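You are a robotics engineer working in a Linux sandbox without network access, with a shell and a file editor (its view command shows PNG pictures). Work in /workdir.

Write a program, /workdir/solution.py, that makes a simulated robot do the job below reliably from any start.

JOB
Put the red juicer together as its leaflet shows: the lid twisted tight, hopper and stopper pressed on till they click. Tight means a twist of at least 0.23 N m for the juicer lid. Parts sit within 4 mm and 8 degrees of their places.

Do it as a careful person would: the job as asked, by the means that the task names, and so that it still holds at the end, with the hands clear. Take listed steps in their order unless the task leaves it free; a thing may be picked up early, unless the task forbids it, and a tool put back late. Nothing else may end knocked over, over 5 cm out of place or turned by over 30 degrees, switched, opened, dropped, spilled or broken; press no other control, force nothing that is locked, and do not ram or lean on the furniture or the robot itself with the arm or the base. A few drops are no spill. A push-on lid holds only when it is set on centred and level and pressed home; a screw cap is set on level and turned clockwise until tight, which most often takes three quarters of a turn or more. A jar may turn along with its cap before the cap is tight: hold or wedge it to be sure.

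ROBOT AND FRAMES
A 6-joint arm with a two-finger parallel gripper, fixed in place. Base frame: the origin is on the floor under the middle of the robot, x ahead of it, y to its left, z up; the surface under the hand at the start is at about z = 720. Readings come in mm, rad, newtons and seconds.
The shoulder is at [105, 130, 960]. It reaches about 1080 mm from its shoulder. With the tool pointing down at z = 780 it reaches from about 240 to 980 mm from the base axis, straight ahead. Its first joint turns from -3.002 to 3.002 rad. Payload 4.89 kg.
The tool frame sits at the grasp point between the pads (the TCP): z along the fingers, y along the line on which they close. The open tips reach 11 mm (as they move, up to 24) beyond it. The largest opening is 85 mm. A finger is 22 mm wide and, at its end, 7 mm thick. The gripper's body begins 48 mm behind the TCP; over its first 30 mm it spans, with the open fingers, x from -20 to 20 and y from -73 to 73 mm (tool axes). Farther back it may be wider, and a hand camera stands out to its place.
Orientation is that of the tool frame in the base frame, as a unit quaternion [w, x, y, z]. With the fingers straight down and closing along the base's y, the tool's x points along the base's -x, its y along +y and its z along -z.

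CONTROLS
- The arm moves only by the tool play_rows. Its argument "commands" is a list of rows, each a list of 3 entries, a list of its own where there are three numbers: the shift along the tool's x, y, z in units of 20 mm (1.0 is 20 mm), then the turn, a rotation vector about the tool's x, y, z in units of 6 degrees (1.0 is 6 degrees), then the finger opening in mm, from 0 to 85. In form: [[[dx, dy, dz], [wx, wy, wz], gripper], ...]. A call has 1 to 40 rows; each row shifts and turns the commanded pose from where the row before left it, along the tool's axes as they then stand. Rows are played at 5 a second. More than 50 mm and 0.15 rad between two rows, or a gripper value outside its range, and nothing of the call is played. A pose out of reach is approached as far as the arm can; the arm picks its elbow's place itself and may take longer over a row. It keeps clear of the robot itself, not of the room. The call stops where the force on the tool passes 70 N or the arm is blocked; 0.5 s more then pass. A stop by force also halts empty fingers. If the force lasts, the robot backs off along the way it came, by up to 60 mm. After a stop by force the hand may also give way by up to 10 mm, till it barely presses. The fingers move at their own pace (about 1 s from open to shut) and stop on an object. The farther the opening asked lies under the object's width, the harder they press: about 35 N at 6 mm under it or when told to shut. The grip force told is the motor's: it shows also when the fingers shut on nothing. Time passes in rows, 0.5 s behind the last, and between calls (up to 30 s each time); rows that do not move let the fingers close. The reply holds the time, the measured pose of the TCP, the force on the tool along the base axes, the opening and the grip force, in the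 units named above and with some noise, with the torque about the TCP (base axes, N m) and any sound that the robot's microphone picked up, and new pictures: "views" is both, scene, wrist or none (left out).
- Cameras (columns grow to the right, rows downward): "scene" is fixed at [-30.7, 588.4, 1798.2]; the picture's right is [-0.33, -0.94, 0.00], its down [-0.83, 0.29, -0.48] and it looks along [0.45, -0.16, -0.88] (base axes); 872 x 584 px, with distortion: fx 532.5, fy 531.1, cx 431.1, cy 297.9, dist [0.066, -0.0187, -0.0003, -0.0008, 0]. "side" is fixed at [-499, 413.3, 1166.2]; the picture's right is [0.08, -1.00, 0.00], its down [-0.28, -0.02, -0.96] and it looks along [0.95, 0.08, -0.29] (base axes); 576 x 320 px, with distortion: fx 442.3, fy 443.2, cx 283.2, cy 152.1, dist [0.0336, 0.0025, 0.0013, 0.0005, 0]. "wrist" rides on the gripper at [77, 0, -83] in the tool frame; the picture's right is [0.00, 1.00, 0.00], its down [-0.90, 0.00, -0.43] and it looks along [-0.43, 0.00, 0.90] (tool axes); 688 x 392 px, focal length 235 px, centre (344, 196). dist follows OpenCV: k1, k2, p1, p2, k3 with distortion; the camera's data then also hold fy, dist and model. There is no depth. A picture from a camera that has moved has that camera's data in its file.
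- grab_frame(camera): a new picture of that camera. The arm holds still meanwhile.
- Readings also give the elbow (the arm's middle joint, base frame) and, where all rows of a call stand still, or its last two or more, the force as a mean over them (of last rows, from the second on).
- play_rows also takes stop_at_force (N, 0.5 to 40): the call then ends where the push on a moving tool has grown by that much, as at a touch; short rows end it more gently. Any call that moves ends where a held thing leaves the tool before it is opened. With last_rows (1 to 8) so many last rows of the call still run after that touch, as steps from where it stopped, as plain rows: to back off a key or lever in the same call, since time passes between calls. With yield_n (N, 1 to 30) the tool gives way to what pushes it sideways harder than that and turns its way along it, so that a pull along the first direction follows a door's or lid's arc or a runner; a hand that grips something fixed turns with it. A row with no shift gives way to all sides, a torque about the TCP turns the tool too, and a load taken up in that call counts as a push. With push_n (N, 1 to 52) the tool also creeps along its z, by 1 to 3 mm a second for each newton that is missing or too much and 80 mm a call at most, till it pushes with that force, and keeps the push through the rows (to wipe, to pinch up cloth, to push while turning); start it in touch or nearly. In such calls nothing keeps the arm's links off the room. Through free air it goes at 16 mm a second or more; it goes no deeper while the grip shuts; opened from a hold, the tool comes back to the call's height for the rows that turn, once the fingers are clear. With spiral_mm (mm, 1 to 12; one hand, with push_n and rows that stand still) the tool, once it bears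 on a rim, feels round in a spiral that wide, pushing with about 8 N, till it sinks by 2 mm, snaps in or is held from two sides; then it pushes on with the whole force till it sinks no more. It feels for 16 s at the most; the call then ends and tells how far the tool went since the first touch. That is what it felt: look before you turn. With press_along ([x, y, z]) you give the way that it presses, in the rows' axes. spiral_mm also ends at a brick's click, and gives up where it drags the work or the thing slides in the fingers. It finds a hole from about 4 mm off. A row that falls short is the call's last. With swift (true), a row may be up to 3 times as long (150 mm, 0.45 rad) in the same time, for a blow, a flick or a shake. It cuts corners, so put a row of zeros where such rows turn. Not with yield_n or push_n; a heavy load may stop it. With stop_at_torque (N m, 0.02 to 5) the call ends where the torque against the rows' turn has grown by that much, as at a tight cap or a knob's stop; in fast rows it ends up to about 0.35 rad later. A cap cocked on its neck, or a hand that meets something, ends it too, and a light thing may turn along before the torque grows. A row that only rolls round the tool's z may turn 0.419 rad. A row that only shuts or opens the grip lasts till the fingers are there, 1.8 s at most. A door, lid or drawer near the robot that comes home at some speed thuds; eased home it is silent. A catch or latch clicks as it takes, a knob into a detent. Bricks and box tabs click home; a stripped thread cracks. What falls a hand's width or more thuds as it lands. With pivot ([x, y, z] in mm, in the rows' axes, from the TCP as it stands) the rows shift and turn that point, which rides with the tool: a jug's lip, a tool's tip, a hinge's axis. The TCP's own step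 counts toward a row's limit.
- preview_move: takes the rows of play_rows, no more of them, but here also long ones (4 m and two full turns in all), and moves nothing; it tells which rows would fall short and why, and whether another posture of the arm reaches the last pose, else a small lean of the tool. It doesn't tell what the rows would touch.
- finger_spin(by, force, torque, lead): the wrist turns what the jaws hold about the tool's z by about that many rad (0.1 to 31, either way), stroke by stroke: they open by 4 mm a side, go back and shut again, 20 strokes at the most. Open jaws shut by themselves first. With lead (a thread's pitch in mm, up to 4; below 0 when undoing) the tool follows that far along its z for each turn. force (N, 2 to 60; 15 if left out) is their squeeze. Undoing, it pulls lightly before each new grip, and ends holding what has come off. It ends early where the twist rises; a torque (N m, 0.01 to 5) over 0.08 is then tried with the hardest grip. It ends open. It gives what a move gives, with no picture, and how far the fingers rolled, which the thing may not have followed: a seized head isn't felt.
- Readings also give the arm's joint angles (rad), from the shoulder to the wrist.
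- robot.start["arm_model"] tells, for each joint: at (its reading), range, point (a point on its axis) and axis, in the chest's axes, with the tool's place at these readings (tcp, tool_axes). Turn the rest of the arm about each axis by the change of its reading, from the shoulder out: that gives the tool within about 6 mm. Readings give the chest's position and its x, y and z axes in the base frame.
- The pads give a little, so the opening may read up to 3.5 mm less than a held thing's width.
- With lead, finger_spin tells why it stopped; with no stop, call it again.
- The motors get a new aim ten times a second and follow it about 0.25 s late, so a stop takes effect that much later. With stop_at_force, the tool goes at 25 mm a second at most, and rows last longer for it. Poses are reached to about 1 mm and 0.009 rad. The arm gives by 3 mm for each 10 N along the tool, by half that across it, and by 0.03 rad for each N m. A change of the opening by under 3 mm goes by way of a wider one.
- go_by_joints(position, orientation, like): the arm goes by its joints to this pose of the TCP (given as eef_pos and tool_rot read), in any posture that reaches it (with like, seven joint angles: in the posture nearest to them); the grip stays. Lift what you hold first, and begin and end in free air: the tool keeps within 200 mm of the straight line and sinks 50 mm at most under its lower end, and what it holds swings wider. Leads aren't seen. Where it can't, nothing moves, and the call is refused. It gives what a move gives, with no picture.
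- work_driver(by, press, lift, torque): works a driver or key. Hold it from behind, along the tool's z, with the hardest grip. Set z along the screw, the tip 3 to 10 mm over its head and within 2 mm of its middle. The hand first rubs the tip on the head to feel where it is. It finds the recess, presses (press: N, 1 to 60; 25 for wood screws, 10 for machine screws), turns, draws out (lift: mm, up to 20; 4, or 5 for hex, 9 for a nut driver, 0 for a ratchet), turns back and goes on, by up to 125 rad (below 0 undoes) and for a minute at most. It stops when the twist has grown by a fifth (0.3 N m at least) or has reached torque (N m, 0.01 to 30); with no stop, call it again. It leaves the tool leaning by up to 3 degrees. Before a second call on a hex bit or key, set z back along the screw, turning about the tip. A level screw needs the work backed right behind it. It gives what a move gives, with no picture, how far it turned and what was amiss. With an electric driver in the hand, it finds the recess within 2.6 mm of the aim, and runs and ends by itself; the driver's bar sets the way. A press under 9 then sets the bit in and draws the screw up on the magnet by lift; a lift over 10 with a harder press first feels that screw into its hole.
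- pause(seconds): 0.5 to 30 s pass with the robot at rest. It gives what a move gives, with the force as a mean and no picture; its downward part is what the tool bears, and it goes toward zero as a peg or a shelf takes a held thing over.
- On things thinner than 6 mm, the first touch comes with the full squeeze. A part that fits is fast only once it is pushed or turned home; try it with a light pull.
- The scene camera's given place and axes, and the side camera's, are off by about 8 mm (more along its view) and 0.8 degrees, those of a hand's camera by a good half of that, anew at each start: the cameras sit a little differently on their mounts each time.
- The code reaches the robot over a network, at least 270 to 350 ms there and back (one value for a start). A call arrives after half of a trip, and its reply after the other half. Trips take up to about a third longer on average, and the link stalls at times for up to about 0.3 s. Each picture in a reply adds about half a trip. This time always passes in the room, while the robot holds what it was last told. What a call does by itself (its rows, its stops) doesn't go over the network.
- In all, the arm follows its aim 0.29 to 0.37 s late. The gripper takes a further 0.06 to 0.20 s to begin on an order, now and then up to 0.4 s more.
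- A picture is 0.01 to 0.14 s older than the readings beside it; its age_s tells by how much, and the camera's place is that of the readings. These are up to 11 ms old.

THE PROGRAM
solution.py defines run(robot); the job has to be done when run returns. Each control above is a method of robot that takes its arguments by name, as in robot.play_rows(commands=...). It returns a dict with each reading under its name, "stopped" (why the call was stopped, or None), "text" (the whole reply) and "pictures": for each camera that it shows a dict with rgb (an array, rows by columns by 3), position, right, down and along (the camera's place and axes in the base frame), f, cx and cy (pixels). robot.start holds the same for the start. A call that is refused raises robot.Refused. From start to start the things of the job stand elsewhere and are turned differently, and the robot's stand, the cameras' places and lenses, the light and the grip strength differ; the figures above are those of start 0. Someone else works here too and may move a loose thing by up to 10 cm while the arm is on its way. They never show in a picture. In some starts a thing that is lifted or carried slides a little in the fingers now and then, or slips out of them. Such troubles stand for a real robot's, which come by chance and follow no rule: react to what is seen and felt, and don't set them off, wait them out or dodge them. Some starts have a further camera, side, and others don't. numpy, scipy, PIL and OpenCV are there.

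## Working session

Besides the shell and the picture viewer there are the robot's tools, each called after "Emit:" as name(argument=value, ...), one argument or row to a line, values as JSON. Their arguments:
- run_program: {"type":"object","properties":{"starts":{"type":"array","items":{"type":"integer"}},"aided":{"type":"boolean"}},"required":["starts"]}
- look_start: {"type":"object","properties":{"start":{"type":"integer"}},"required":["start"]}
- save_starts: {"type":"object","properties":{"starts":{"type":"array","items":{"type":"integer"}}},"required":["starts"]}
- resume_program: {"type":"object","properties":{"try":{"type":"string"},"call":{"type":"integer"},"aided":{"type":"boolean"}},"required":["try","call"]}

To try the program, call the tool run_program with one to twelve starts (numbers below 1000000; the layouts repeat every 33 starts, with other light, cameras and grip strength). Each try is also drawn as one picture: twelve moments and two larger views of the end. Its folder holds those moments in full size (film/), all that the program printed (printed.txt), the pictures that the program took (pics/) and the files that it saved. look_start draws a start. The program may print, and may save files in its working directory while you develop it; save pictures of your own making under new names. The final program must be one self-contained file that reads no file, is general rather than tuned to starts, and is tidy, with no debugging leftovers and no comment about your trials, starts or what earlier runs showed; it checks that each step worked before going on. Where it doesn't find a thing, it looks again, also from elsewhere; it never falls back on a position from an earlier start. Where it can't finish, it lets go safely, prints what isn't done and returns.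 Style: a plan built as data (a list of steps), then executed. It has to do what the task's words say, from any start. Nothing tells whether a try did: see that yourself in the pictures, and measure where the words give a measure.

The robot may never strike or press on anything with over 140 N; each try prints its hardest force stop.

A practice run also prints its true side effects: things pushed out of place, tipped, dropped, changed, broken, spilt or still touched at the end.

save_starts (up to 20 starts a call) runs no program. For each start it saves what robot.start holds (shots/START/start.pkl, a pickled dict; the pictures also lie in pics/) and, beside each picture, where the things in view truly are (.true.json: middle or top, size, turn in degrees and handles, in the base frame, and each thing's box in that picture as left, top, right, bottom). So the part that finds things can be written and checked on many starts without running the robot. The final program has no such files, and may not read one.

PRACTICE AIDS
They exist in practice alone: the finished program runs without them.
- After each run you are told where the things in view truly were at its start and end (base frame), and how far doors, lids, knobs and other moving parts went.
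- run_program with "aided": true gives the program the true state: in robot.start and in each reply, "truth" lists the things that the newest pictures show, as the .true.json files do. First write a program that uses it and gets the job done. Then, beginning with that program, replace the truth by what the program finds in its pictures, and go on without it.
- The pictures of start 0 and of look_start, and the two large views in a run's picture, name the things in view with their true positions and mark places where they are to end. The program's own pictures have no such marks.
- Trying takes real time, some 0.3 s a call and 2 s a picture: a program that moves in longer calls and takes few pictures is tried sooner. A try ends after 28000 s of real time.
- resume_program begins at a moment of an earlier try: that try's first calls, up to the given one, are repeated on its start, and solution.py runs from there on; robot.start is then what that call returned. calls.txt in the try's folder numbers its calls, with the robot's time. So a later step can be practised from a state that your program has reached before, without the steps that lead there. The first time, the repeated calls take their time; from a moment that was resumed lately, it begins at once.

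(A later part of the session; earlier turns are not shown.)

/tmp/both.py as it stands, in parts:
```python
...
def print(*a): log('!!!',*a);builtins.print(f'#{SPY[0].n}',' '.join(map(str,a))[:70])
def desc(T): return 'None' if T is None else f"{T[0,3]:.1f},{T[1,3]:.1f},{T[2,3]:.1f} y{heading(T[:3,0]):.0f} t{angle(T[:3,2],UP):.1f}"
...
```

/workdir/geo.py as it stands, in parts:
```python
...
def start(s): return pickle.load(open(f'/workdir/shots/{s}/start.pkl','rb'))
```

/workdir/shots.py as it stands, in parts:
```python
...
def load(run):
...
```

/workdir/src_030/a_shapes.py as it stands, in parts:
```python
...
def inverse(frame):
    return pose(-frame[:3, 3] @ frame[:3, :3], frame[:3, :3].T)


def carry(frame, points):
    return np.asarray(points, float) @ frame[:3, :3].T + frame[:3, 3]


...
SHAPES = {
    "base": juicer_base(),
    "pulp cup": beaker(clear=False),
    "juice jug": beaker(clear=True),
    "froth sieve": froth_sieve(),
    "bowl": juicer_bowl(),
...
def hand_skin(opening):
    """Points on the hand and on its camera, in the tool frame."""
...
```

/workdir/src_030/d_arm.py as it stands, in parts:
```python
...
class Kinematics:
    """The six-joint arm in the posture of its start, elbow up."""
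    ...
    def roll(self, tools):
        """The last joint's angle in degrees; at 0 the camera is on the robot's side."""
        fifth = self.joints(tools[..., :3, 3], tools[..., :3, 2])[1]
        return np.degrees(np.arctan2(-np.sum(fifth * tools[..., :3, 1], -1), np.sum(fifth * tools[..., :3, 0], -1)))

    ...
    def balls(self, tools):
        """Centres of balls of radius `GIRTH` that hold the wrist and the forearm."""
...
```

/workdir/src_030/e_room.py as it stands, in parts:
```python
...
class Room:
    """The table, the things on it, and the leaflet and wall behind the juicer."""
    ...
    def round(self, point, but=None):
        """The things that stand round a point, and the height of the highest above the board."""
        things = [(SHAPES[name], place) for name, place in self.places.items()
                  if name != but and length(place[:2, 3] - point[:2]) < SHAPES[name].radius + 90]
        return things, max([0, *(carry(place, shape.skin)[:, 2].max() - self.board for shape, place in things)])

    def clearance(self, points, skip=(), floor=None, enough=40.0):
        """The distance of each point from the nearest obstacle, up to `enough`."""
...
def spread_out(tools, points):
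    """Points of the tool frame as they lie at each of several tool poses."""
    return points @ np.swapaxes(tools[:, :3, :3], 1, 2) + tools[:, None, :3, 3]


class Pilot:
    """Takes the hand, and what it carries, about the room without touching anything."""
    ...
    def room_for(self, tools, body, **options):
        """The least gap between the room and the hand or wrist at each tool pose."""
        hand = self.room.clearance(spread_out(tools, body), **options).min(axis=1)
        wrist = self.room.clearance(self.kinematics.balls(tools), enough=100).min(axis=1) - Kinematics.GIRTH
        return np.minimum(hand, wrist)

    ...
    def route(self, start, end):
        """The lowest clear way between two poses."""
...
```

```bash
cd /workdir && cat src/h_job.py
```

```text
# ---------------------------------------------------------------- handling parts

class Hand:
    """Picks parts up, carries them and sets them down."""

    def __init__(self, eyes, chooser):
        self.eyes, self.chooser = eyes, chooser
        self.pilot, self.arm, self.room = eyes.pilot, eyes.arm, eyes.room
        self.name = self.grip = self.held = None   # what is held, how, and its pose in the tool frame
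        self.origin = None                         # where it was picked up
        self.usual = 0.0                           # how well it has matched in the fingers
        self.failed = []                           # tool poses at which a grip has failed

    def pick(self, name, grip, on_part, views):
        arm, planned = self.arm, self.room.places[name] @ on_part
        arm.opening = grip.opening
        view = self.pilot.travel(planned @ shift(z=-APPROACH), look=True)
        self.eyes.measure(name, [*views, view], start=2, twins=False)
        self.expect(name, view)
        target = self.room.places[name] @ on_part
        if length(spread_out(np.array([target - planned]), hand_skin(grip.opening))).max() > 30:
            raise Trouble(f"the {name} does not lie as it seemed to")
        if arm.follow([arm.toward(target @ shift(z=-9))], stop_at_force=6):
            arm.follow([arm.toward(target)], look=True, stop_at_force=6)
        self.expect(name, arm.view or arm.look())
        if length(arm.tool[:3, 3] - target[:3, 3]) > 4:
            self.failed.append(target)
            raise Trouble(f"the fingers met something on their way to the {name}")
        arm.set_fingers(grip.width - 8, 4)
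        if abs(arm.width - grip.width) > 3.2:
            self.failed.append(target)
            arm.set_fingers(grip.opening, 3)
            raise Trouble(f"the fingers missed the {name}")
        self.name, self.grip, self.origin = name, grip, self.room.places.pop(name)
        self.held = inverse(arm.tool) @ self.origin
        self.usual, arm.opening = 0.0, 0.0
        arm.follow([shift(z=10) @ arm.aim, shift(z=35) @ arm.aim], look=True)
        self.remeasure()

    def expect(self, name, view):
        """Check that a part is still at its place, unless other things hide that."""
        shape, others = SHAPES[name], self.room.others(name)
        place = self.room.places[name]
        hidden = len(view.edges(shape, place, others)) < 0.25 * len(view.edges(shape, place, ()))
        if not hidden and fit(shape, place, [view], others, 2, (0.3,) * 6)[1] < 0.22:
            raise Trouble(f"the {name} is no longer where it was")

    def holds(self):
        return self.name is not None and self.arm.width > max(self.grip.width - 5, 1.5)

    def remeasure(self):
        """Measure how the part sits in the fingers, where it may have slid."""
        if not self.holds():
            raise Trouble(f"the {self.name} has slipped out")
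        shape, tool, views = SHAPES[self.name], self.arm.tool, [self.arm.view]
        others = [(other, place) for other, place in self.eyes.known() if length(place[:2, 3] - tool[:2, 3]) < 200]
        rock = 0.4 if self.grip.width > 15 else 2.0  # pads on both sides of a part keep it parallel
        frame, score = fit(shape, tool @ self.held, views, others, 3, (3, 1, 3, rock, 3, 2), tool[:3, :3])
        if score < max(0.85 * self.usual, 0.4):
            pads = tool @ shift(z=tip_reach(self.arm.width) - 8)
            for sunk in (0, 6, 12):
                for swung in (-24, -12, 0, 12, 24):
                    guess = shift(z=-sunk) @ pads @ turn("y", swung) @ inverse(pads) @ tool @ self.held
                    slid, slid_score = fit(shape, guess, views, others, 6, (6, 2, 6, 2 * rock, 8, 3), tool[:3, :3])
                    if slid_score > score + 0.03:
                        frame, score = slid, slid_score
        self.usual = max(self.usual, score)
        self.held = inverse(tool) @ frame
        self.pilot.load = carry(self.held, shape.skin)

    def height(self, seat):
        return (self.arm.tool @ self.held)[2, 3] - seat.frame[2, 3]

    def over(self, seat, height):
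        return shift(z=height) @ seat.frame @ inverse(self.held)

    def bring(self, seat):
        """Carry the part over its seat; gives the seat as it suits the way the part is then held."""
        for _ in range(4):
            before = self.held
            suited = self.chooser.turned(self.name, self.grip, inverse(self.held), seat)[1]
            if suited is None:
                break
            self.pilot.travel(self.over(suited, seat.entry + 16), look=True)
            self.remeasure()
            if length(carry(before, SHAPES[self.name].skin) - self.pilot.load).max() < 4:
                return suited
            seat = replace(seat, frame=suited.frame)
        raise Trouble(f"the {self.name} sits badly in the fingers")

    def lower(self, seat):
        """Set the part into its seat by touch; where it bears on a rim, feel round for the way in."""
        arm, enough = self.arm, 3.5 + 1.2 * seat.drop
        for attempt, allowed in enumerate((1.0, 1.4, 5.0)):
            arm.settle(self.over(seat, seat.entry + 3), self.held[:3, 3])
            end = seat.drop - (4 if seat.drop < 3 else 1)
            free = arm.follow([arm.toward(self.over(seat, end))], look=True, stop_at_force=5)
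            self.remeasure()
            if self.height(seat) > enough and not free:
                if attempt or not seat.keyed:
                    arm.push(-UP, 10, spiral_mm=4)
                if seat.keyed:
                    self.find_key(seat, enough)
                arm.look()
                self.remeasure()
            on_rim = seat.drop and not free and self.height(seat) > seat.entry - 2.5
            caught = on_rim and length((arm.tool @ self.held - seat.frame)[:2, 3]) > allowed
            if self.height(seat) < enough and not caught:
                if free and seat.drop:
                    arm.settle(self.over(seat, end), self.held[:3, 3], within=1.0)
                return
            arm.follow([shift(z=seat.entry + 8 - self.height(seat)) @ arm.aim], look=True)
            self.remeasure()
        raise Trouble(f"the {self.name} does not go into its place")

    def find_key(self, seat, enough):
        """Turn the part bit by bit under a light push, till it sinks over the flats of the shaft."""
        arm, first, stops = self.arm, self.height(seat), 0
        ends = np.array([about(arm.tool @ self.held, degrees) @ inverse(self.held) for degrees in (70, -70)])
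        way = 1 - 2 * self.chooser.costs(ends, hand_skin(self.grip.width), self.name, 0).argmin()
        for _ in range(12):
            if self.height(seat) < enough or stops > 3 or not self.holds():
                break
            sinking = self.height(seat) < first - 3
            degrees = way * (3 if sinking else 7)
            arm.push(-UP, 9, [about(arm.aim @ self.held, degrees * min(share, 1)) @ inverse(self.held)
                              for share in np.arange(1, 8) / 3], stop_at_torque=0.2)
            if arm.stopped or sinking:  # it has caught the flats already
                way, stops = -way, stops + 1

    def lay_down(self):
        """Lower the part, however it is held, till it touches, and let it go."""
        arm = self.arm
        arm.follow([shift(z=self.room.board - arm.aim[2, 3]) @ arm.aim], stop_at_force=4)
        self.let_go()

    def let_go(self):
        self.room.places[self.name] = self.arm.tool @ self.held
        self.arm.set_fingers(self.grip.release, 3)
        self.forget()
        self.withdraw()

    def forget(self):
        self.name, self.pilot.load = None, np.zeros((0, 3))

    def withdraw(self):
        """Draw the empty fingers back till they can open wide."""
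        arm, hand = self.arm, hand_skin(85)
        poses = [arm.aim @ shift(z=-distance) for distance in range(15, 100, 15)]
        poses = [tool for tool in poses if self.pilot.kinematics.margin(tool) > -5] or poses[:1]
        gaps = self.room.clearance(spread_out(np.array(poses), hand), enough=10).min(axis=1)
        arm.follow([poses[np.argmax(gaps + 0.01 * (np.arange(len(poses)) > 1))]], stop_at_force=12)
        arm.opening = 85.0


# ---------------------------------------------------------------- the job

TWIST = 0.35  # N m; the lid has to take 0.23


@dataclass
class Step:
    part: str
    onto: str
    at: tuple          # where the part's foot ends, in the frame of what takes it
    entry: float       # how far above that the two first meet
    drop: float = 0.0  # how far above that the fingers let go at the least
    finish: str = ""   # "key", "twist", "press", or "tap" should it hang askew
    spread: int = 0    # the opening of the fingers that press or tap


PLAN = [
    Step("pulp cup", "base", (-POCKET, 0, 10), entry=4),
    Step("juice jug", "base", (POCKET, 0, 10), entry=4),
    Step("froth sieve", "juice jug", (0, 0, 76), entry=13),
    Step("bowl", "base", (0, 0, 135), entry=40),
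    Step("hub seal", "bowl", (0, 0, 5), entry=11, drop=8, finish="tap", spread=26),
    Step("wiper frame", "bowl", (0, 0, 4.5), entry=64, drop=18),
    Step("strainer", "bowl", (0, 0, 5), entry=63),
    Step("auger", "bowl", (0, 0, 16), entry=64, finish="key"),
    Step("lid", "bowl", (0, 0, 57), entry=12, finish="twist"),
    Step("hopper", "lid", (0, 0, 71.5), entry=14, finish="press", spread=85),
    Step("pusher", "hopper", (0, 0, -31), entry=50),
    Step("stopper", "bowl", (SPOUT_HOLE, 0, 10.5), entry=8, finish="press"),
]
LAST_LOOK = [step for step in PLAN if step.part in ("pulp cup", "froth sieve")]  # they lie loose under the work


class Fitter:
    """Carries out the steps of the plan."""

    def __init__(self, robot):
        self.arm, self.room = Arm(robot), Room()
        self.pilot = Pilot(self.arm, self.room)
        self.eyes, self.chooser = Eyes(self.pilot), Chooser(self.room, self.arm.kinematics)
        self.hand = Hand(self.eyes, self.chooser)
        self.left, self.shut_in = list(PLAN), []

    def seat(self, step):
        onto = levelled(SHAPES[step.onto], self.room.places[step.onto])
        return Seat(onto @ shift(*step.at), step.entry, step.drop, SHAPES[step.part].repeats, step.finish == "key")

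    def take_stock(self):
        """Find the parts, and note those that the growing juicer would shut in."""
        for survey in 2 * SURVEYS:
            if any(step.part not in self.room.places for step in PLAN):
                self.eyes.survey([name for name in SHAPES if name not in self.room.places], *survey)
        now = dict(self.room.places)
        base = now["base"][:2, 3]
        behind = [name for name, place in now.items() if place[:2, 3] @ unit(base) > length(base) - 100]
        for step in PLAN:
            seat = self.seat(step)
            if step.part in behind and not self.chooser.choose(step.part, seat):
                self.shut_in.append(step.part)
            self.room.places[step.part] = seat.frame
        self.room.places = now

    def clear_ahead(self):
        """Bring those parts forward, as soon as they can be gripped."""
        for name in list(self.shut_in):
            if name not in self.room.places or self.way_aside(name):
                self.set_aside(name, self.eyes.locate(name))

    def spare_seats(self, name):
        """Free places on the board before the juicer, with the part upright or else on its side."""
        shape, base = SHAPES[name], self.room.bench
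        spots = np.array([carry(base, (along, -195 + shape.radius + behind, 0))
                          for along in range(-400, 401, 20) for behind in (5, 25, 45, 65)])
        gaps = self.room.clearance(spots + 12 * UP, skip=(name,), floor=-np.inf, enough=shape.radius + 80)
        worth = gaps - 0.1 * np.abs(length(spots[:, :2]) - 620)
        chosen = []
        for index in np.argsort(-worth):
            if gaps[index] > shape.radius + 15 and all(length(spots[index] - spot) > 90 for spot in chosen):
                chosen.append(spots[index])
        for rest in sorted(shape.rests()[:-1], key=lambda rest: angle(rest[:3, 2], UP)):
            for spot in chosen[:3]:
                yield Seat(shift(*spot) @ shift(*-carry(rest, shape.middle)[:2]) @ rest, entry=2)

    def way_aside(self, name):
        """A grip and a free place that suit each other; None if there are none."""
        choices = (self.chooser.choose(name, seat, self.hand.failed, usual)
                   for usual in (True, False) for seat in self.spare_seats(name))
        return next(filter(None, choices), None)

    def set_aside(self, name, views):
        """Stand a part where it can be gripped better, or else a loose part that is in the way of that."""
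        if choice := self.way_aside(name):
            return self.move(name, choice, views, choice[2])
        places = self.room.places
        for other in [step.part for step in self.left if step.part != name and step.part in places]:
            if length(places[other][:2, 3] - places[name][:2, 3]) < 220:
                place = places.pop(other)
                helps = self.way_aside(name)
                places[other] = place
                if helps and self.way_aside(other):
                    return self.set_aside(other, self.eyes.locate(other))
        raise Trouble(f"the {name} can't be gripped where it lies")

    def move(self, name, choice, views, seat):
        grip, on_part, suited = choice
        self.hand.pick(name, grip, on_part, views)
        self.hand.lower(self.hand.bring(replace(seat, frame=suited.frame)))
        self.hand.let_go()
        self.shut_in = [other for other in self.shut_in if other != name]

    def sits(self, step):
        """Whether the part, as last measured, lies in its seat."""
        shape, seat = SHAPES[step.part], self.seat(step)
        error = inverse(seat.frame) @ self.room.places[step.part]
        off = carry(error, shape.middle) - shape.middle
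        turned = (heading(error[:3, 0]) + shape.repeats / 2) % shape.repeats - shape.repeats / 2 if shape.repeats else 0
        if step.finish == "press" and self.arm.clicked:
            return length(off) < 7
        return length(off) < 3.6 and angle(error[:3, 2], UP) < 3.2 and abs(turned) < 6

    def near(self, step, beside, lean):
        """Whether the part is on or over its seat, to within so many mm and degrees."""
        place = self.room.places[step.part]
        return length((place - self.seat(step).frame)[:2, 3]) < beside and angle(place[:3, 2], UP) < lean

    def look(self, step):
        """Find the part. If it seems to lie just beside its seat, measure anew what takes it."""
        views = self.eyes.locate(step.part)
        if self.near(step, 12, 12) and not self.sits(step):
            self.eyes.follow_up(step.onto, views)
        return views

    def carry_out(self, step):
        name = step.part
        self.clear_ahead()
        views = self.look(step)
        if step.finish == "tap" and self.near(step, 5, 35) and not self.sits(step):
            views = self.press(step, (8,))
        if not self.sits(step):
            if name == "stopper":
                self.aim_at_spout()
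            for left in (3, 2, 1, 0):
                if choice := self.chooser.choose(name, self.seat(step), self.hand.failed):
                    break
                if not left:
                    raise Trouble(f"no grip on the {name} suits its place")
                self.set_aside(name, views)
                views = self.eyes.locate(name)
            self.arm.clicked = False
            self.move(name, choice, views, self.seat(step))
            self.room.places[name] = self.nearest_seat(step)
            self.look(step)
        if step.finish == "press" and not self.arm.clicked and self.near(step, 4, 8):
            self.press(step, (12, 20, 30))
        if not self.sits(step):
            raise Trouble(f"the {name} does not sit in its place")
        if step.finish == "twist":
            self.twist(step)

    def nearest_seat(self, step):
        """The seat's pose, turned as the part was when it was let go."""
        frame = self.seat(step).frame
        return about(frame, heading(self.room.places[step.part][:3, 0]) - heading(frame[:3, 0]))

    def aim_at_spout(self):
        """Measure anew how the bowl is turned, which the lid's twist may have changed."""
        shape, bowl = SHAPES["bowl"], self.room.places["bowl"]
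        hole = carry(bowl, (SPOUT_HOLE, 0, 18))
        views = [self.pilot.look_at(hole, 150, -bowl[:3, :3] @ (0.5, side, 1)) for side in (-0.3, 0.3)]
        spout = replace(shape, edges=shape.edges[shape.edges[:, 0] > 66], flanks=())
        frame, score = fit(spout, bowl, views, self.room.others("bowl"), 5, (2, 2, 1, 0.02, 0.02, 2))
        if score > 0.25:
            self.room.places["bowl"] = frame

    def twist(self, step):
        arm, lid = self.arm, self.room.places[step.part]
        arm.opening = 64.0
        tool = arm.kinematics.tool(carry(lid, (0, 0, 58 + tip_reach(46))), -UP, -60)
        self.pilot.travel(tool @ shift(z=-APPROACH))
        arm.follow([arm.toward(tool @ shift(z=-5))], stop_at_force=6)
        arm.settle(tool, (0, 0, 0), within=0.7)
        tight = any(arm.twist(TWIST) for _ in range(3)) and arm.twist(TWIST)
        self.hand.withdraw()
        self.look(step)
        if not (tight and self.sits(step)):
            raise Trouble(f"the {step.part} is not tight")

    def press(self, step, forces):
        """Press on a part from above, on its higher side and ever harder, till it clicks; gives new views of it."""
        arm, place = self.arm, self.room.places[step.part]
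        arm.opening = step.spread
        top = carry(place, (0, 0, SHAPES[step.part].height))
        tools = np.array([shift(*top) @ turn("z", yaw) @ turn("y", 180 + lean) @ shift(z=-tip_reach(step.spread))
                          for lean in ([0] if step.spread else [12, 24, 36]) for yaw in range(0, 360, 15)])
        costs = self.chooser.costs(shift(z=2) @ tools, hand_skin(step.spread), step.part, 25)
        costs += 60 * np.abs(tools[:, :2, 0] @ place[:2, 2])
        if np.isinf(costs.min()):
            raise Trouble(f"the {step.part} can't be reached for pressing")
        self.pilot.travel(shift(z=25) @ tools[costs.argmin()])
        arm.follow([arm.toward(shift(z=-4) @ tools[costs.argmin()])], stop_at_force=4)
        for force in forces:
            if not arm.clicked:
                arm.push(-UP, force)
        arm.follow([shift(z=30) @ arm.aim])
        self.hand.withdraw()
        return self.look(step)

    def put_back(self, upright):
        """Take the held part to a free place or else back, and stand it up if that is asked and can be done."""
        hand = self.hand
        self.arm.follow([shift(z=10) @ self.arm.aim], look=True)
        hand.remeasure()
        seats = [*self.spare_seats(hand.name), Seat(hand.origin, entry=2, repeats=360)]
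        for seat in seats if upright else ():
            if self.chooser.turned(hand.name, hand.grip, inverse(hand.held), seat)[1]:
                hand.lower(hand.bring(seat))
                return hand.let_go()
        over = self.arm.kinematics.tool(seats[0].frame[:3, 3] + (SHAPES[hand.name].reach + 40) * UP, -UP, 0)
        self.pilot.travel(over @ shift(*-self.pilot.load.mean(axis=0)))
        hand.lay_down()

    def recover(self, first):
        """Get the hand empty and clear after a mishap."""
        hand = self.hand
        self.room.doubt()
        if hand.holds():
            self.put_back(upright=first)
        elif hand.name:
            name, below = hand.name, (self.arm.tool @ hand.held)[:3, 3] * (1, 1, 0) + self.room.board * UP
            hand.forget()
            hand.withdraw()
            self.eyes.locate(name, below)
        else:
            hand.withdraw()

    def persist(self, action, tries=7):
        """Do something, and after a mishap tidy up and do it again."""
        for left in range(tries - 1, -1, -1):
            try:
                return action()
            except Trouble as trouble:
                print(trouble)
                for attempt in range(3):
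                    try:
                        self.recover(first=not attempt)
                        break
                    except Trouble as further:
                        print(further)
                if not left or self.hand.name:
                    raise

    def retire(self):
        """Set down what is still held, and take the hand up and away from the juicer."""
        if self.hand.holds():
            self.hand.lay_down()
        self.pilot.travel(self.arm.kinematics.tool(np.array([450, 0, self.room.board + 380]), -UP, 0))


def run(robot):
    fitter = Fitter(robot)
    left = fitter.left
    try:
        fitter.persist(fitter.eyes.find_base, tries=2)
        fitter.persist(fitter.take_stock, tries=2)
        for steps in (PLAN, LAST_LOOK):
            left[:] = steps
            while left:
                fitter.arm.clicked = False
                fitter.persist(lambda: fitter.carry_out(left[0]))
                left.pop(0)
    except Trouble as trouble:
        print(f"Giving up: {trouble}.")
    try:
        fitter.retire()
    except Trouble as trouble:
        print(f"The hand is not clear: {trouble}.")
    print("Not done: " + ", ".join(step.part for step in left) if left else "The juicer is put together.")
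```

```bash
cd /workdir && python3 shots.py 030_start183 pusher,hopper 300 5 183 230 2>&1 | tail -3; cat src/f_grips.py; cat shots.py
```

```text
# ---------------------------------------------------------------- grips

@dataclass
class Grip:
    """A way to hold a part, which can be repeated every `every` degrees round the part's axis."""

    frame: np.ndarray   # the tool's pose on the part
    width: float        # of the part between the pads
    opening: float      # of the fingers as they come
    release: float      # and as they go
    cost: float
    every: int = 15
    gap: float = 0.8    # that the hand must keep from other things


def grips(point, width, bite, pitches=(0, 15, 30, 45, 60, 75, 90), facing=np.eye(4), play=9.0, release=10.0,
          cost=0.0, every=15):
    """Grips with the pads `bite` mm past a point. They close along y and point down, or are turned by `facing`."""
    level = shift(*point) @ facing @ turn("y", 180)
    flips = (0, 180) if point[0] or point[1] else (0,)
    return [Grip(level @ turn("y", pitch) @ turn("z", flip) @ shift(z=bite - tip_reach(width)), width,
                 width + 2 * play, width + release, cost + 0.12 * abs(pitch), every)
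            for pitch in sorted({*pitches, *(-p for p in pitches)}) for flip in flips]


def box_grips(height, bite, wall):
    """Grips across a box of 84 by 58 mm, and pinches of its short and long walls."""
    return (grips((0, 0, height), 58, bite, play=10, every=180)
            + grips((42 - wall / 2, 0, height), wall, bite, AT_RIM, facing=turn("z", 90), cost=4, every=180)
            + grips((0, 29 - wall / 2, height), wall, bite, AT_RIM, cost=4, every=180))


APPROACH = 48.0                           # from how far back the fingers come
AT_RIM = (0, 15, 30, 45, 56, 66)          # pitches at which one finger can go into a hollow part
FROM_FOOT = (75, 90, 105, 120, 135, 150)  # and those for a part that has to be turned over first
GRIPS = {
    "pulp cup": box_grips(77, 11, 2.5) + grips((0, 0, 16), 58, 11, FROM_FOOT, play=10, cost=6, every=180),
    "juice jug": box_grips(77, 11, 2.5) + grips((0, 0, 16), 58, 11, FROM_FOOT, play=10, cost=6, every=180),
    "froth sieve": box_grips(19, 3.5, 7.5) + grips((0, 0, 5), 50, 4, FROM_FOOT, cost=6, every=180),
    "bowl": grips((0, 57.5, 57), 4, 11, AT_RIM) + grips((85, 0, 9), 20, 9, FROM_FOOT, cost=9, every=360),
    "hub seal": grips((0, 0, 9), 37.4, 3.5, (0, 8, 20, 40, 60), play=7, release=2.6),
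    "wiper frame": grips((0, 50.9, 49), 6, 3.5, AT_RIM),
    "strainer": grips((0, 47.5, 69), 13.5, 4.5, AT_RIM) + grips((0, 34.5, 9), 4, 9, FROM_FOOT, cost=6),
    "auger": (grips((0, 0, 60), 26, 7, (0, 10)) + grips((0, 0, 62), 26, 5, (20, 30, 45, 60, 75), cost=1)
              + grips((0, 0, 28), 57, 10, (45, 60, *FROM_FOOT), cost=20)),
    "lid": grips((0, 0, 70), 46, 12) + grips((0, 62.5, 11), 3, 10, FROM_FOOT, cost=9),
    "hopper": (grips((0, 43, 38), 4, 9, (0, 20, 40, 60), facing=turn("x", -45))
               + grips((0, 0, 8), 54, 8, FROM_FOOT, cost=6)),
    "pusher": (grips((0, 0, 76), 26, 10) + grips((0, 0, 34), 36, 9, (45, 60, *FROM_FOOT), cost=12)
               + grips((0, 0, 13), 36, 7, FROM_FOOT, play=7, cost=16)),
    "stopper": (grips((0, 0, 19), 18.6, 5, (0, 12, 24, 36, 48, 60, 75), play=7, release=8)
                + grips((0, 0, 14), 18.6, 5, FROM_FOOT, play=7, cost=6)),
}


def awkward(usual):
    """Shallow and slanting grips in between the usual ones, for a part that none of those can reach."""
    return [replace(grip, frame=grip.frame @ pads @ turn("xy", (slant, pitch)) @ shift(z=-1.5) @ inverse(pads),
                    opening=grip.width + 11, every=6 if grip.every < 90 else grip.every, cost=grip.cost + abs(slant),
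                    gap=-1.0 if slant else grip.gap)
            for grip in usual for pads in [shift(z=tip_reach(grip.width) - 6)]
            for pitch in (-5, 0, 5) for slant in ((0, -12, 12) if grip.width < 30 else (0,))]


def drawn_out(shape, grip):
    """The grip, moved toward the part's nearer end till the hand gets past the part; None if too little is held."""
    hand = spread_out(np.array([grip.frame @ shift(z=-back) for back in np.linspace(0, APPROACH, 13)]),
                      hand_skin(grip.opening))
    tips = carry(grip.frame, [(x, 0, tip_reach(grip.width)) for x in (-11, 11)])[:, 2]
    way, depth = (1, shape.height - tips.min()) if tips.mean() > shape.middle[2] else (-1, tips.max())
    for out in np.arange(0, np.clip(depth - 9, 1, 17), 2):
        if shape.distance(hand + way * out * UP).min() > grip.gap + 1:
            return replace(grip, frame=shift(z=way * out) @ grip.frame, cost=grip.cost + 0.3 * out)
    return None


@cache
def grips_on(name, usual=True):
    """The usual or else the awkward grips that a part leaves room for, the best first."""
    fitted = [drawn_out(SHAPES[name], grip) for grip in (GRIPS[name] if usual else awkward(GRIPS[name]))]
    return sorted(filter(None, fitted), key=lambda grip: grip.cost)


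@dataclass
class Seat:
    """Where a part is to go."""

    frame: np.ndarray
    entry: float = 0.0   # how far above that it first meets what takes it
    drop: float = 0.0    # how far above that the fingers have to let go
    repeats: int = 0     # every how many degrees the part may be turned there; 0 if at will
    keyed: bool = False  # whether it has to be turned till it finds a hexagonal shaft


class Chooser:
    """Chooses the grip that suits both where a part lies and where it goes."""

    def __init__(self, room, kinematics):
        self.room, self.kinematics = room, kinematics

    def costs(self, tools, hand, name, rise, least_gap=Grip.gap):
        """What speaks against each tool pose and the way to it; infinite where it can't be taken."""
        costs = np.full(len(tools), np.inf)
        backed = tools @ shift(z=-APPROACH)
        margin = np.min([self.kinematics.margin(poses) for poses in (tools, backed, shift(z=rise) @ tools)], axis=0)
        points = spread_out(tools, hand)
        usable = (margin > 0) & np.all(points[..., 2] > self.room.ground(points) + 2, axis=1)
        if usable.any():
            poses = np.concatenate([tools[usable], (tools + backed)[usable] / 2, backed[usable]])
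            gaps = self.room.clearance(spread_out(poses, hand), skip=(name,), floor=-np.inf, enough=16).min(axis=1)
            arm = self.room.clearance(self.kinematics.balls(poses), enough=80).min(axis=1) - Kinematics.GIRTH
            gap = np.minimum(gaps, arm - 4).reshape(3, -1).min(axis=0)
            costs[usable] = np.where(gap > least_gap, 24 / np.maximum(gap, 1.5) - 1.5 - np.minimum(gap, 0), np.inf)
        roll = np.abs(self.kinematics.roll(tools))
        return costs + 0.2 * np.maximum(35 - margin, 0) + 0.01 * roll + 0.03 * angle(tools[:, :3, 2], -UP)

    def placings(self, name, grip, frames, seat):
        """For each of the tool's poses on a part, the cost of setting it down so, and the drop that this needs."""
        hand = np.vstack([hand_skin(grip.width), hand_skin(grip.release)])
        costs, drops = np.full(len(frames), np.inf), np.zeros(len(frames))
        for drop in seat.drop + np.array([0, 2, 4, 6, 9, 12, 16, 21, 26, 32]):
            left = np.isinf(costs)
            if not left.any() or drop > max(seat.entry - 2, seat.drop):
                break
            tools = shift(z=drop) @ seat.frame @ frames[left]
            costs[left] = 0.5 * self.costs(tools, hand, name, seat.entry + 16 - drop) + 0.4 * drop
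            drops[left] = drop
        return costs, drops

    def turned(self, name, grip, on_part, seat):
        """The seat, turned and with a drop to suit the way that a part is held; None if there is none."""
        if not SHAPES[name].repeats and angle(seat.frame[:3, 2], UP) > 5:  # rolled so that the hand is on top
            seat = replace(seat, frame=seat.frame @ turn("z", heading(-seat.frame[2, :3]) - heading(on_part[:3, 2])))
        yaws = np.arange(0, 360, seat.repeats or 15)
        spins = np.array([inverse(seat.frame) @ about(seat.frame, yaw) for yaw in yaws])
        costs, drops = self.placings(name, grip, spins @ on_part, seat)
        costs += 5 * (seat.frame @ spins)[:, :2, 2] @ unit(seat.frame[:2, 3])  # a lying part's top toward the robot
        best = np.argmin(costs + 0.01 * np.minimum(yaws, 360 - yaws))
        if np.isfinite(costs[best]):
            return costs[best], replace(seat, frame=seat.frame @ spins[best], drop=drops[best])
        return np.inf, None

    def choose(self, name, seat, avoid=(), usual=True):
        """The best grip, the tool's pose on the part, and the seat to suit; None if there is none."""
        shape, place = SHAPES[name], self.room.places[name]
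        best, lowest = None, np.inf
        for grip in grips_on(name, usual):
            if grip.cost >= lowest:
                break
            frames = np.array([turn("z", yaw) @ grip.frame for yaw in range(0, 360, grip.every)])
            picks = grip.cost + self.costs(place @ frames, hand_skin(grip.opening), name, 40, grip.gap)
            if shape.baffles(place) and grip.width > 10:  # only a pinch of the rim proves that an end is open
                picks += 40 if name in self.room.tried else np.inf
            for tool in avoid:
                picks += 8 * (np.abs(place @ frames - tool)[:, :3, :3].max(axis=(1, 2)) < 0.4)
            for index in np.argsort(picks)[:None if shape.repeats else 1]:
                if picks[index] < lowest:
                    cost, suited = self.turned(name, grip, frames[index], seat)
                    if picks[index] + cost < lowest:
                        best, lowest = (grip, frames[index], suited), picks[index] + cost
        return best
"""shots.py run 'name[:tag],...' size cols [from to]"""
from dev import *
import sys
def load(run):
    S,ALL,mount,places=pickle.load(open(f'/workdir/runs/{run}/shots.pkl','rb'))
    if not ALL:
        f=open(f'/workdir/runs/{run}/views.pkl','rb')
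        while True:
            try: n,x=pickle.load(f);ALL[n]=x
            except EOFError: break
    def view(n):
        png,tool,op=ALL[n];A=tool[:3,:3]@LENS_AXES
        v=View(dict(rgb=cv2.imdecode(png,1),right=A[:,0],down=A[:,1],along=A[:,2],f=FOCAL(run),cx=344,cy=196),tool[:3,3],op,mount);v.n=n
        return v
    return S,ALL,view,mount,places
def FOCAL(run):
    import glob,json
    return json.load(open(sorted(glob.glob(f'/workdir/runs/{run}/pics/*wrist.json'))[0]))['f']
if __name__=='__main__':
    S,ALL,view,mount,places=load(sys.argv[1]);ims=[]
    lo,hi=map(int,sys.argv[5:7]) if len(sys.argv)>5 else (0,9999)
    for tag,n,name,F,others in S:
        if lo<=n<=hi and any(k=='all' or k==name or k==f'{name}:{tag}' for k in sys.argv[2].split(',')):
            ims.append(overlay(view(n),SHAPES[name],F,[(SHAPES[k],p) for k,p in others],size=int(sys.argv[3]),label=f'{name} {tag}{n}'))
    sheet(ims,int(sys.argv[4]))
```

View /workdir/v/a.png

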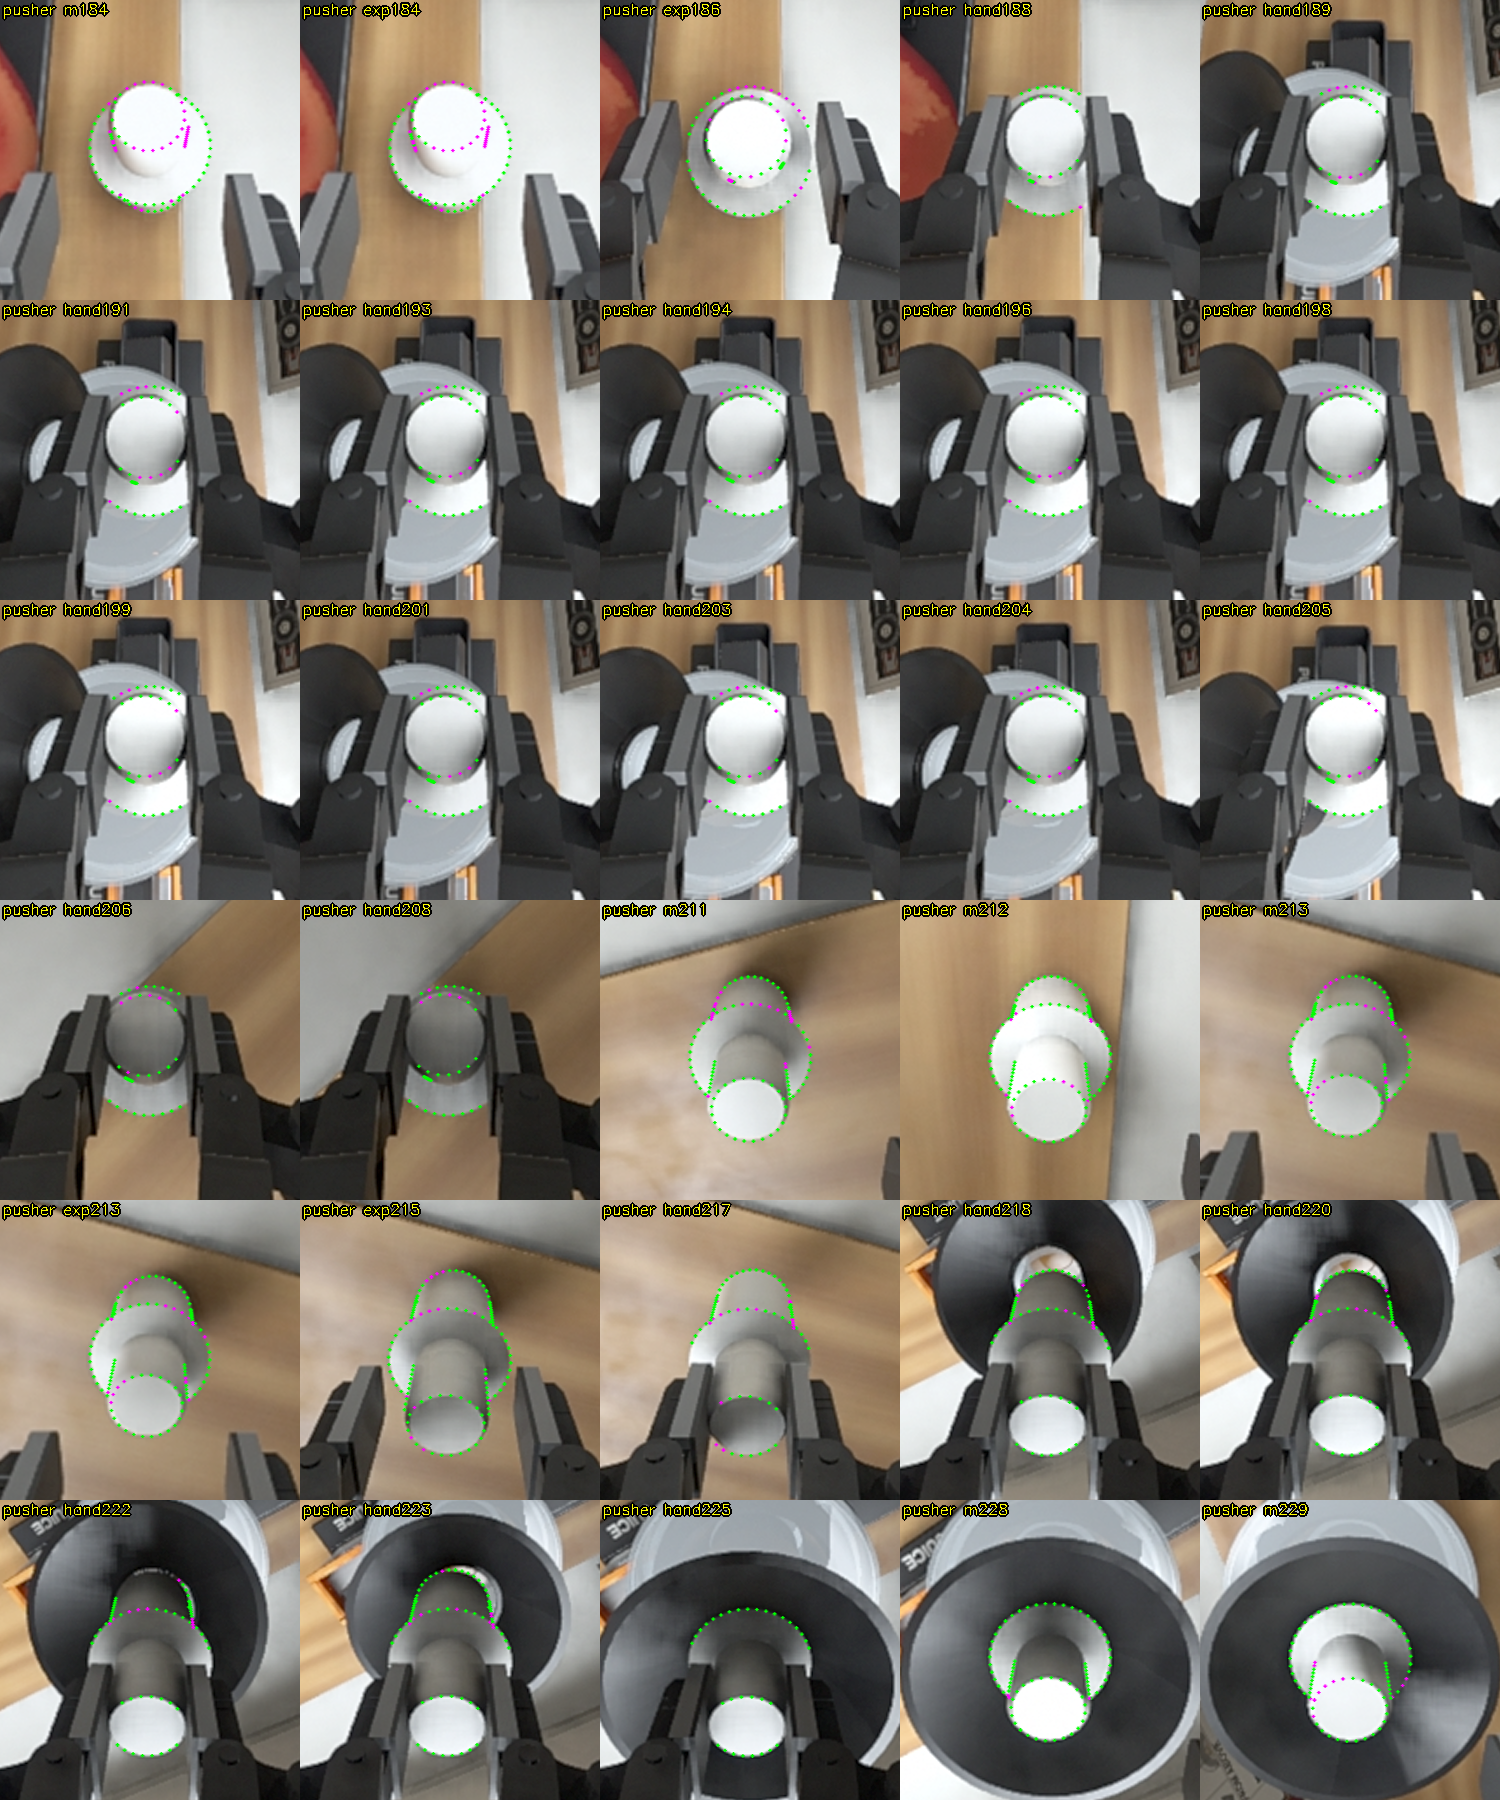

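```bash
cd /workdir && ls runs/030_start183 runs/030_start183/film; sed -n 186,192p runs/030_start183/calls.txt | cut -c1-1500; cat dbg.py; cat dev.py | head -80
```

```text
runs/030_start183:
calls.txt
film
film.png
log.txt
pics
printed.txt
shots.pkl
solution.py
views.pkl

runs/030_start183/film:
00_0s.png
01_48s.png
02_77s.png
03_141s.png
04_178s.png
05_226s.png
06_289s.png
07_380s.png
08_478s.png
09_603s.png
10_766s.png
11_934s.png
186 688.5 s play_rows
187 691.1 s play_rows
188 692.7 s play_rows
189 696.6 s play_rows
190 698.3 s play_rows
191 699.7 s play_rows
192 717.7 s play_rows
import pickle,time,os,traceback,builtins
LOG=open('log.txt','w');SHOTS=[];VIEWS={};SPY=[None]
def log(*a): builtins.print(*a,file=LOG,flush=True)
def print(*a): log('!!!',*a);builtins.print(f'#{SPY[0].n}',' '.join(map(str,a))[:70])
def desc(T): return 'None' if T is None else f"{T[0,3]:.1f},{T[1,3]:.1f},{T[2,3]:.1f} y{heading(T[:3,0]):.0f} t{angle(T[:3,2],UP):.1f}"
def rel(A,B):
    D=inverse(A)@B;return f"{np.round(D[:3,3],1).tolist()} r{np.round(Rotation.from_matrix(D[:3,:3]).as_rotvec(degrees=True),1).tolist()}".replace(' ','')
class Spy:
    def __init__(s,robot): s.r=robot;s.Refused=robot.Refused;s.start=robot.start;s.n=0
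    def __getattr__(s,k):
        def f(**a):
            r=getattr(s.r,k)(**a);s.n+=1
            extra=[l.split('; the comm')[0].replace('the force on the tool changed by as much as was asked','FORCE') for l in r['text'].split('\n') if l.split(':')[0] not in ('t','eef_pos','tool_rot','wrist_force','torque','gripper_width','grasp_force','joint angles','elbow','chest position','chest axes',"joints allow a turn about the tool's z of",'mean force') and 'pics/' not in l and l.strip()]
            o=' '.join(f'{x[:4]}{y}' for x,y in a.items() if x not in('commands','views','press_along'))
            log(f"  #{s.n} {k[:4]}{len(a.get('commands',[]))}{'P' if r['pictures'] else ''} {o} "+f"{r.get('eef_pos')}F{r.get('wrist_force')}{'T'+str(r['torque']) if length(np.array(r['torque']))>.12 else ''}".replace(' ','')+f" w{r.get('gripper_width')}",*extra)
            if 'leant' in r['text'] or 'blocked' in r['text'].split('stopped')[-1]: builtins.print(f'#{s.n} LEANT/BLOCKED')
            if length(np.array(r['wrist_force']))>22: builtins.print(f'#{s.n} FORCE',r['wrist_force'])
            return r
        return f
def shot(tag,views,name,frame,room):
    for v in views:
        if id(v) not in VIEWS: VIEWS[id(v)]=(v,)
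        SHOTS.append((f'{tag}#{v.n}',v.n,name,frame.copy(),[(k,p.copy()) for k,p in room.places.items() if k!=name]))
def wrap(cls,name,after=None,before=None):
    old=getattr(cls,name)
    def f(self,*a,**k):
        if before: before(self,*a,**k)
        r=old(self,*a,**k)
        if after: after(self,r,*a,**k)
        return r
    setattr(cls,name,f)
ALL={};VF=open('views.pkl','wb');import resource
def _v(s,r,*a,**k):
    s.n=SPY[0].n;pickle.dump((s.n,(cv2.imencode('.png',s.rgb)[1],s.tool,s.opening)),VF);VF.flush()
wrap(View,'__init__',_v)
def shot(tag,views,name,frame,room):
    for v in views: SHOTS.append((tag,v.n,name,frame.copy(),[(k,p.copy()) for k,p in room.places.items() if k!=name]))
def _m(s,r,name,views,start=6,twins=1): name in s.room.places and log('measure',name,desc(s.room.places[name]),round(r,2));shot('m',views[-2 if len(views)==2 else -1:],name,s.room.places[name],s.room)
wrap(Eyes,'measure',_m)
wrap(Eyes,'calibrate',lambda s,r,f,v:log('calibrate',r,desc(f),desc(s.room.places.get('base')),rel(pose(LENS,LENS_AXES),s.arm.mount)))
wrap(Eyes,'survey',lambda s,r,names,*a:log('survey',a,'; '.join(f'{n} {desc(s.room.places.get(n))}' for n in names)))
wrap(Eyes,'search_round',lambda s,r,name,p,d,v=None,hint=None,least=0:log('search_round',name,np.round(p),d,r,desc(s.room.places.get(name))))
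wrap(Eyes,'search_aloft',lambda s,r,name,p,v=():log('search_aloft',name,np.round(p),name in s.room.places,desc(s.room.places.get(name))))
def _r(s,r): log('inhand',rel(inverse(s.on_part),s.held),'at',desc(s.arm.tool@s.held),round(agreement(SHAPES[s.name],s.arm.tool@s.held,[s.arm.view],s.eyes.known()),2));shot('hand',[s.arm.view],s.name,s.arm.tool@s.held,s.room)
wrap(Hand,'remeasure',_r)
def _p(s,name,grip,on_part,views): s.on_part=on_part;log('pick',name,f'w{grip.width} pitch{angle(on_part[:3,2],-UP):.0f} roll{s.arm.kinematics.roll(s.room.places[name]@on_part):.0f}')
wrap(Hand,'pick',None,_p)
wrap(Hand,'expect',None,lambda s,name,v:shot('exp',[v],name,s.room.places[name],s.room))
wrap(Hand,'lower',lambda s,r,seat:log('lowered',rel(seat.frame,s.arm.tool@s.held)),lambda s,seat:log('lower',desc(seat.frame),'drop',seat.drop))
wrap(Fitter,'carry_out',None,lambda s,st:log('=====',st.part))
wrap(Fitter,'set_aside',None,lambda s,n,v:print('aside',n))
wrap(Fitter,'aim_at_spout',lambda s,r:log('spout',desc(s.room.places['bowl']),heading(s.room.places['bowl'][:3,0])))
def _s(s,r,st):
    S=SHAPES[st.part];e=inverse(s.seat(st).frame)@s.room.places[st.part];o=carry(e,S.middle)-S.middle
    if length(o)<40: log('SITS',st.part,r,np.round(o,1),'tilt',round(float(angle(e[:3,2],UP)),1),'yaw',round(heading(e[:3,0]),1),'click',s.arm.clicked)
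wrap(Fitter,'sits',_s)
FIT=[None]
wrap(Fitter,'__init__',lambda s,r,robot:FIT.__setitem__(0,s))
_run=run
def run(robot):
    SPY[0]=Spy(robot)
    try: _run(SPY[0])
    except BaseException: log(traceback.format_exc());builtins.print('CRASH',traceback.format_exc()[-300:])
    log('MEM',resource.getrusage(0).ru_maxrss//1024,'CPU',round(time.process_time()))
    pickle.dump((SHOTS,ALL,FIT[0].arm.mount,FIT[0].room.places),open('shots.pkl','wb'))
from core import *
import pickle
def overlay(view,shape,frame,others=(),size=400,half=None,label=''):
    e=view.edges(shape,frame,others)
    c=view.project(carry(frame,shape.middle)[None])[0]
    d=length(view.camera[:3,3]-carry(frame,shape.middle))
    half=half or max(22,1.25*shape.reach/d*235); k=size/2/half
    M=np.array([[k,0,size/2-k*c[0]],[0,k,size/2-k*c[1]]])
    im=cv2.warpAffine(view.rgb[...,::-1],M,(size,size),flags=cv2.INTER_CUBIC); im=(255*(im/255)**.75).astype(np.uint8)
    if len(e)>4:
        w=view.match(e,frame,.9)[3]
        for p,x in zip(view.project(carry(frame,e[:,:3])),w):
            q=M@[*p,1]; cv2.circle(im,(int(q[0]*8),int(q[1]*8)),9,(0,255,0) if x>.35 else (255,0,255),-1,cv2.LINE_AA,3)
    cv2.putText(im,label,(2,14),0,.5,(0,0,0),3);cv2.putText(im,label,(2,14),0,.5,(0,255,255),1)
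    return im
def sheet(ims,n,path='/workdir/v/a.png'):
    ims=list(ims)
    while len(ims)%n: ims.append(ims[0]*0)
    cv2.imwrite(path,np.vstack([np.hstack(ims[i:i+n]) for i in range(0,len(ims),n)]))
def desc(T): return f"{T[0,3]:.1f},{T[1,3]:.1f},{T[2,3]:.1f} y{heading(T[:3,0]):.1f} t{angle(T[:3,2],UP):.1f}"
```

```bash
cd /workdir && cat > t60.py <<'E'
from shots import *
import types,glob
S,ALL,view,mount,places=load('030_start183')
st=pickle.load(open(sorted(glob.glob('shots/*/start.pkl'))[0],'rb'))
kin=Kinematics(st)
tag,n,name,F,others=[s for s in S if s[1]==188][0]
room=Room();room.places=dict(others)
print([k for k in room.places])
import inspect
room.bench=room.places['base'].copy()
print(desc(room.bench))
arm=types.SimpleNamespace(kinematics=kin,opening=0.0)
P=Pilot(arm,room)
T0=ALL[188][1];T1=ALL[189][1]
held=inverse(T0)@F
P.load=carry(held,SHAPES['pusher'].skin)
w=P.route(T0,T1)
body=np.vstack([hand_skin(0)[::2],P.load[::2]])
for t in [T0,*w]:
    a=np.array([t])
    print(np.round(t[:3,3]),np.round(t[:3,2],2),round(kin.roll(t)),'all',P.room_for(a,body).round(),'load',room.clearance(spread_out(a,P.load)).min().round(),'hand',room.clearance(spread_out(a,hand_skin(26))).min().round(), 'wrist',(room.clearance(kin.balls(a),enough=100).min()-50).round())
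print(np.round(T1,2))
E
python3 t60.py; grep -n "bench" src/g_eyes.py; grep -n "def hand_skin" -A28 src/a_shapes.py
```

```text
['base', 'packing ring', 'stopper', 'pulp cup', 'juice jug', 'froth sieve', 'bowl', 'hub seal', 'wiper frame', 'strainer', 'auger', 'lid', 'hopper']
606.8,437.1,728.1 y-45.0 t0.0
[700. 507. 852.] [-0.5   0.5  -0.71] 54 all [23.] load 29.0 hand 13.0 wrist 46.0
[695. 504. 891.] [-0.5   0.5  -0.71] 54 all [14.] load 24.0 hand 6.0 wrist 50.0
[691. 501. 930.] [-0.5   0.5  -0.71] 54 all [14.] load 23.0 hand 2.0 wrist 50.0
[686. 497. 969.] [-0.5   0.5  -0.71] 54 all [13.] load 13.0 hand 12.0 wrist 50.0
[ 682.  494. 1009.] [-0.5   0.5  -0.71] 54 all [11.] load 11.0 hand 3.0 wrist 50.0
[ 677.  491. 1048.] [-0.5   0.5  -0.71] 54 all [8.] load 8.0 hand 13.0 wrist 50.0
[ 672.  487. 1087.] [-0.5   0.5  -0.71] 54 all [13.] load 13.0 hand 31.0 wrist 50.0
[ 668.  484. 1127.] [-0.5   0.5  -0.71] 54 all [8.] load 8.0 hand 40.0 wrist 50.0
[ 649.  466. 1127.] [-0.5   0.5  -0.71] 53 all [4.] load 4.0 hand 40.0 wrist 50.0
[ 630.  449. 1127.] [-0.5   0.5  -0.71] 51 all [6.] load 6.0 hand 40.0 wrist 50.0
[ 612.  431. 1127.] [-0.5  0.5 -0.7] 50 all [23.] load 23.0 hand 40.0 wrist 50.0
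[ 612.  431. 1114.] [-0.5  0.5 -0.7] 50 all [14.] load 14.0 hand 40.0 wrist 50.0
[[-5.0000e-01  7.1000e-01 -5.0000e-01  6.1180e+02]
 [ 5.0000e-01  7.1000e-01  5.0000e-01  4.3080e+02]
 [ 7.1000e-01  0.0000e+00 -7.0000e-01  1.1143e+03]
 [ 0.0000e+00  0.0000e+00  0.0000e+00  1.0000e+00]]
44:        room.bench = room.places["base"] = shift(*guess[:2, 3], room.board) @ turn("z", yaw)
46:        views = views + [self.pilot.look_at(carry(room.bench, (0, 0, 90)), distance,
49:        frame, score = fit(shape, room.bench, views, (), 14, (30, 30, 0.5, 0.01, 0.01, 10), calibrate=True)
51:            self.arm.mount[:], room.bench, room.places = pose(LENS, LENS_AXES), None, {}
53:        room.bench = frame
66:        base, views = self.room.bench, []
170:        yield self.search_aloft(name, self.room.bench[:3, 3])
334:def hand_skin(opening):
335-    """Points on the hand and on its camera, in the tool frame."""
336-    points = [rings([(40, z) for z in range(-190, -90, 16)], step=14)[:, :3]]
337-    for corners in hand_pieces(opening):
338-        front = corners[..., 2].max()
339-        step = 6 if front > 10 else 11 if front > -60 else 17
340-        shares = [np.linspace(0, 1, int(length(np.diff(corners, axis=axis)).max() / step) + 2) for axis in range(3)]
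341-        grid = np.einsum("ai,bj,ck,ijkn->abcn", *(np.c_[1 - share, share] for share in shares), corners)
342-        outside = np.ones(grid.shape[:3], bool)
343-        outside[1:-1, 1:-1, 1:-1] = False
344-        points.append(grid[outside])
345-    return np.vstack(points)
```

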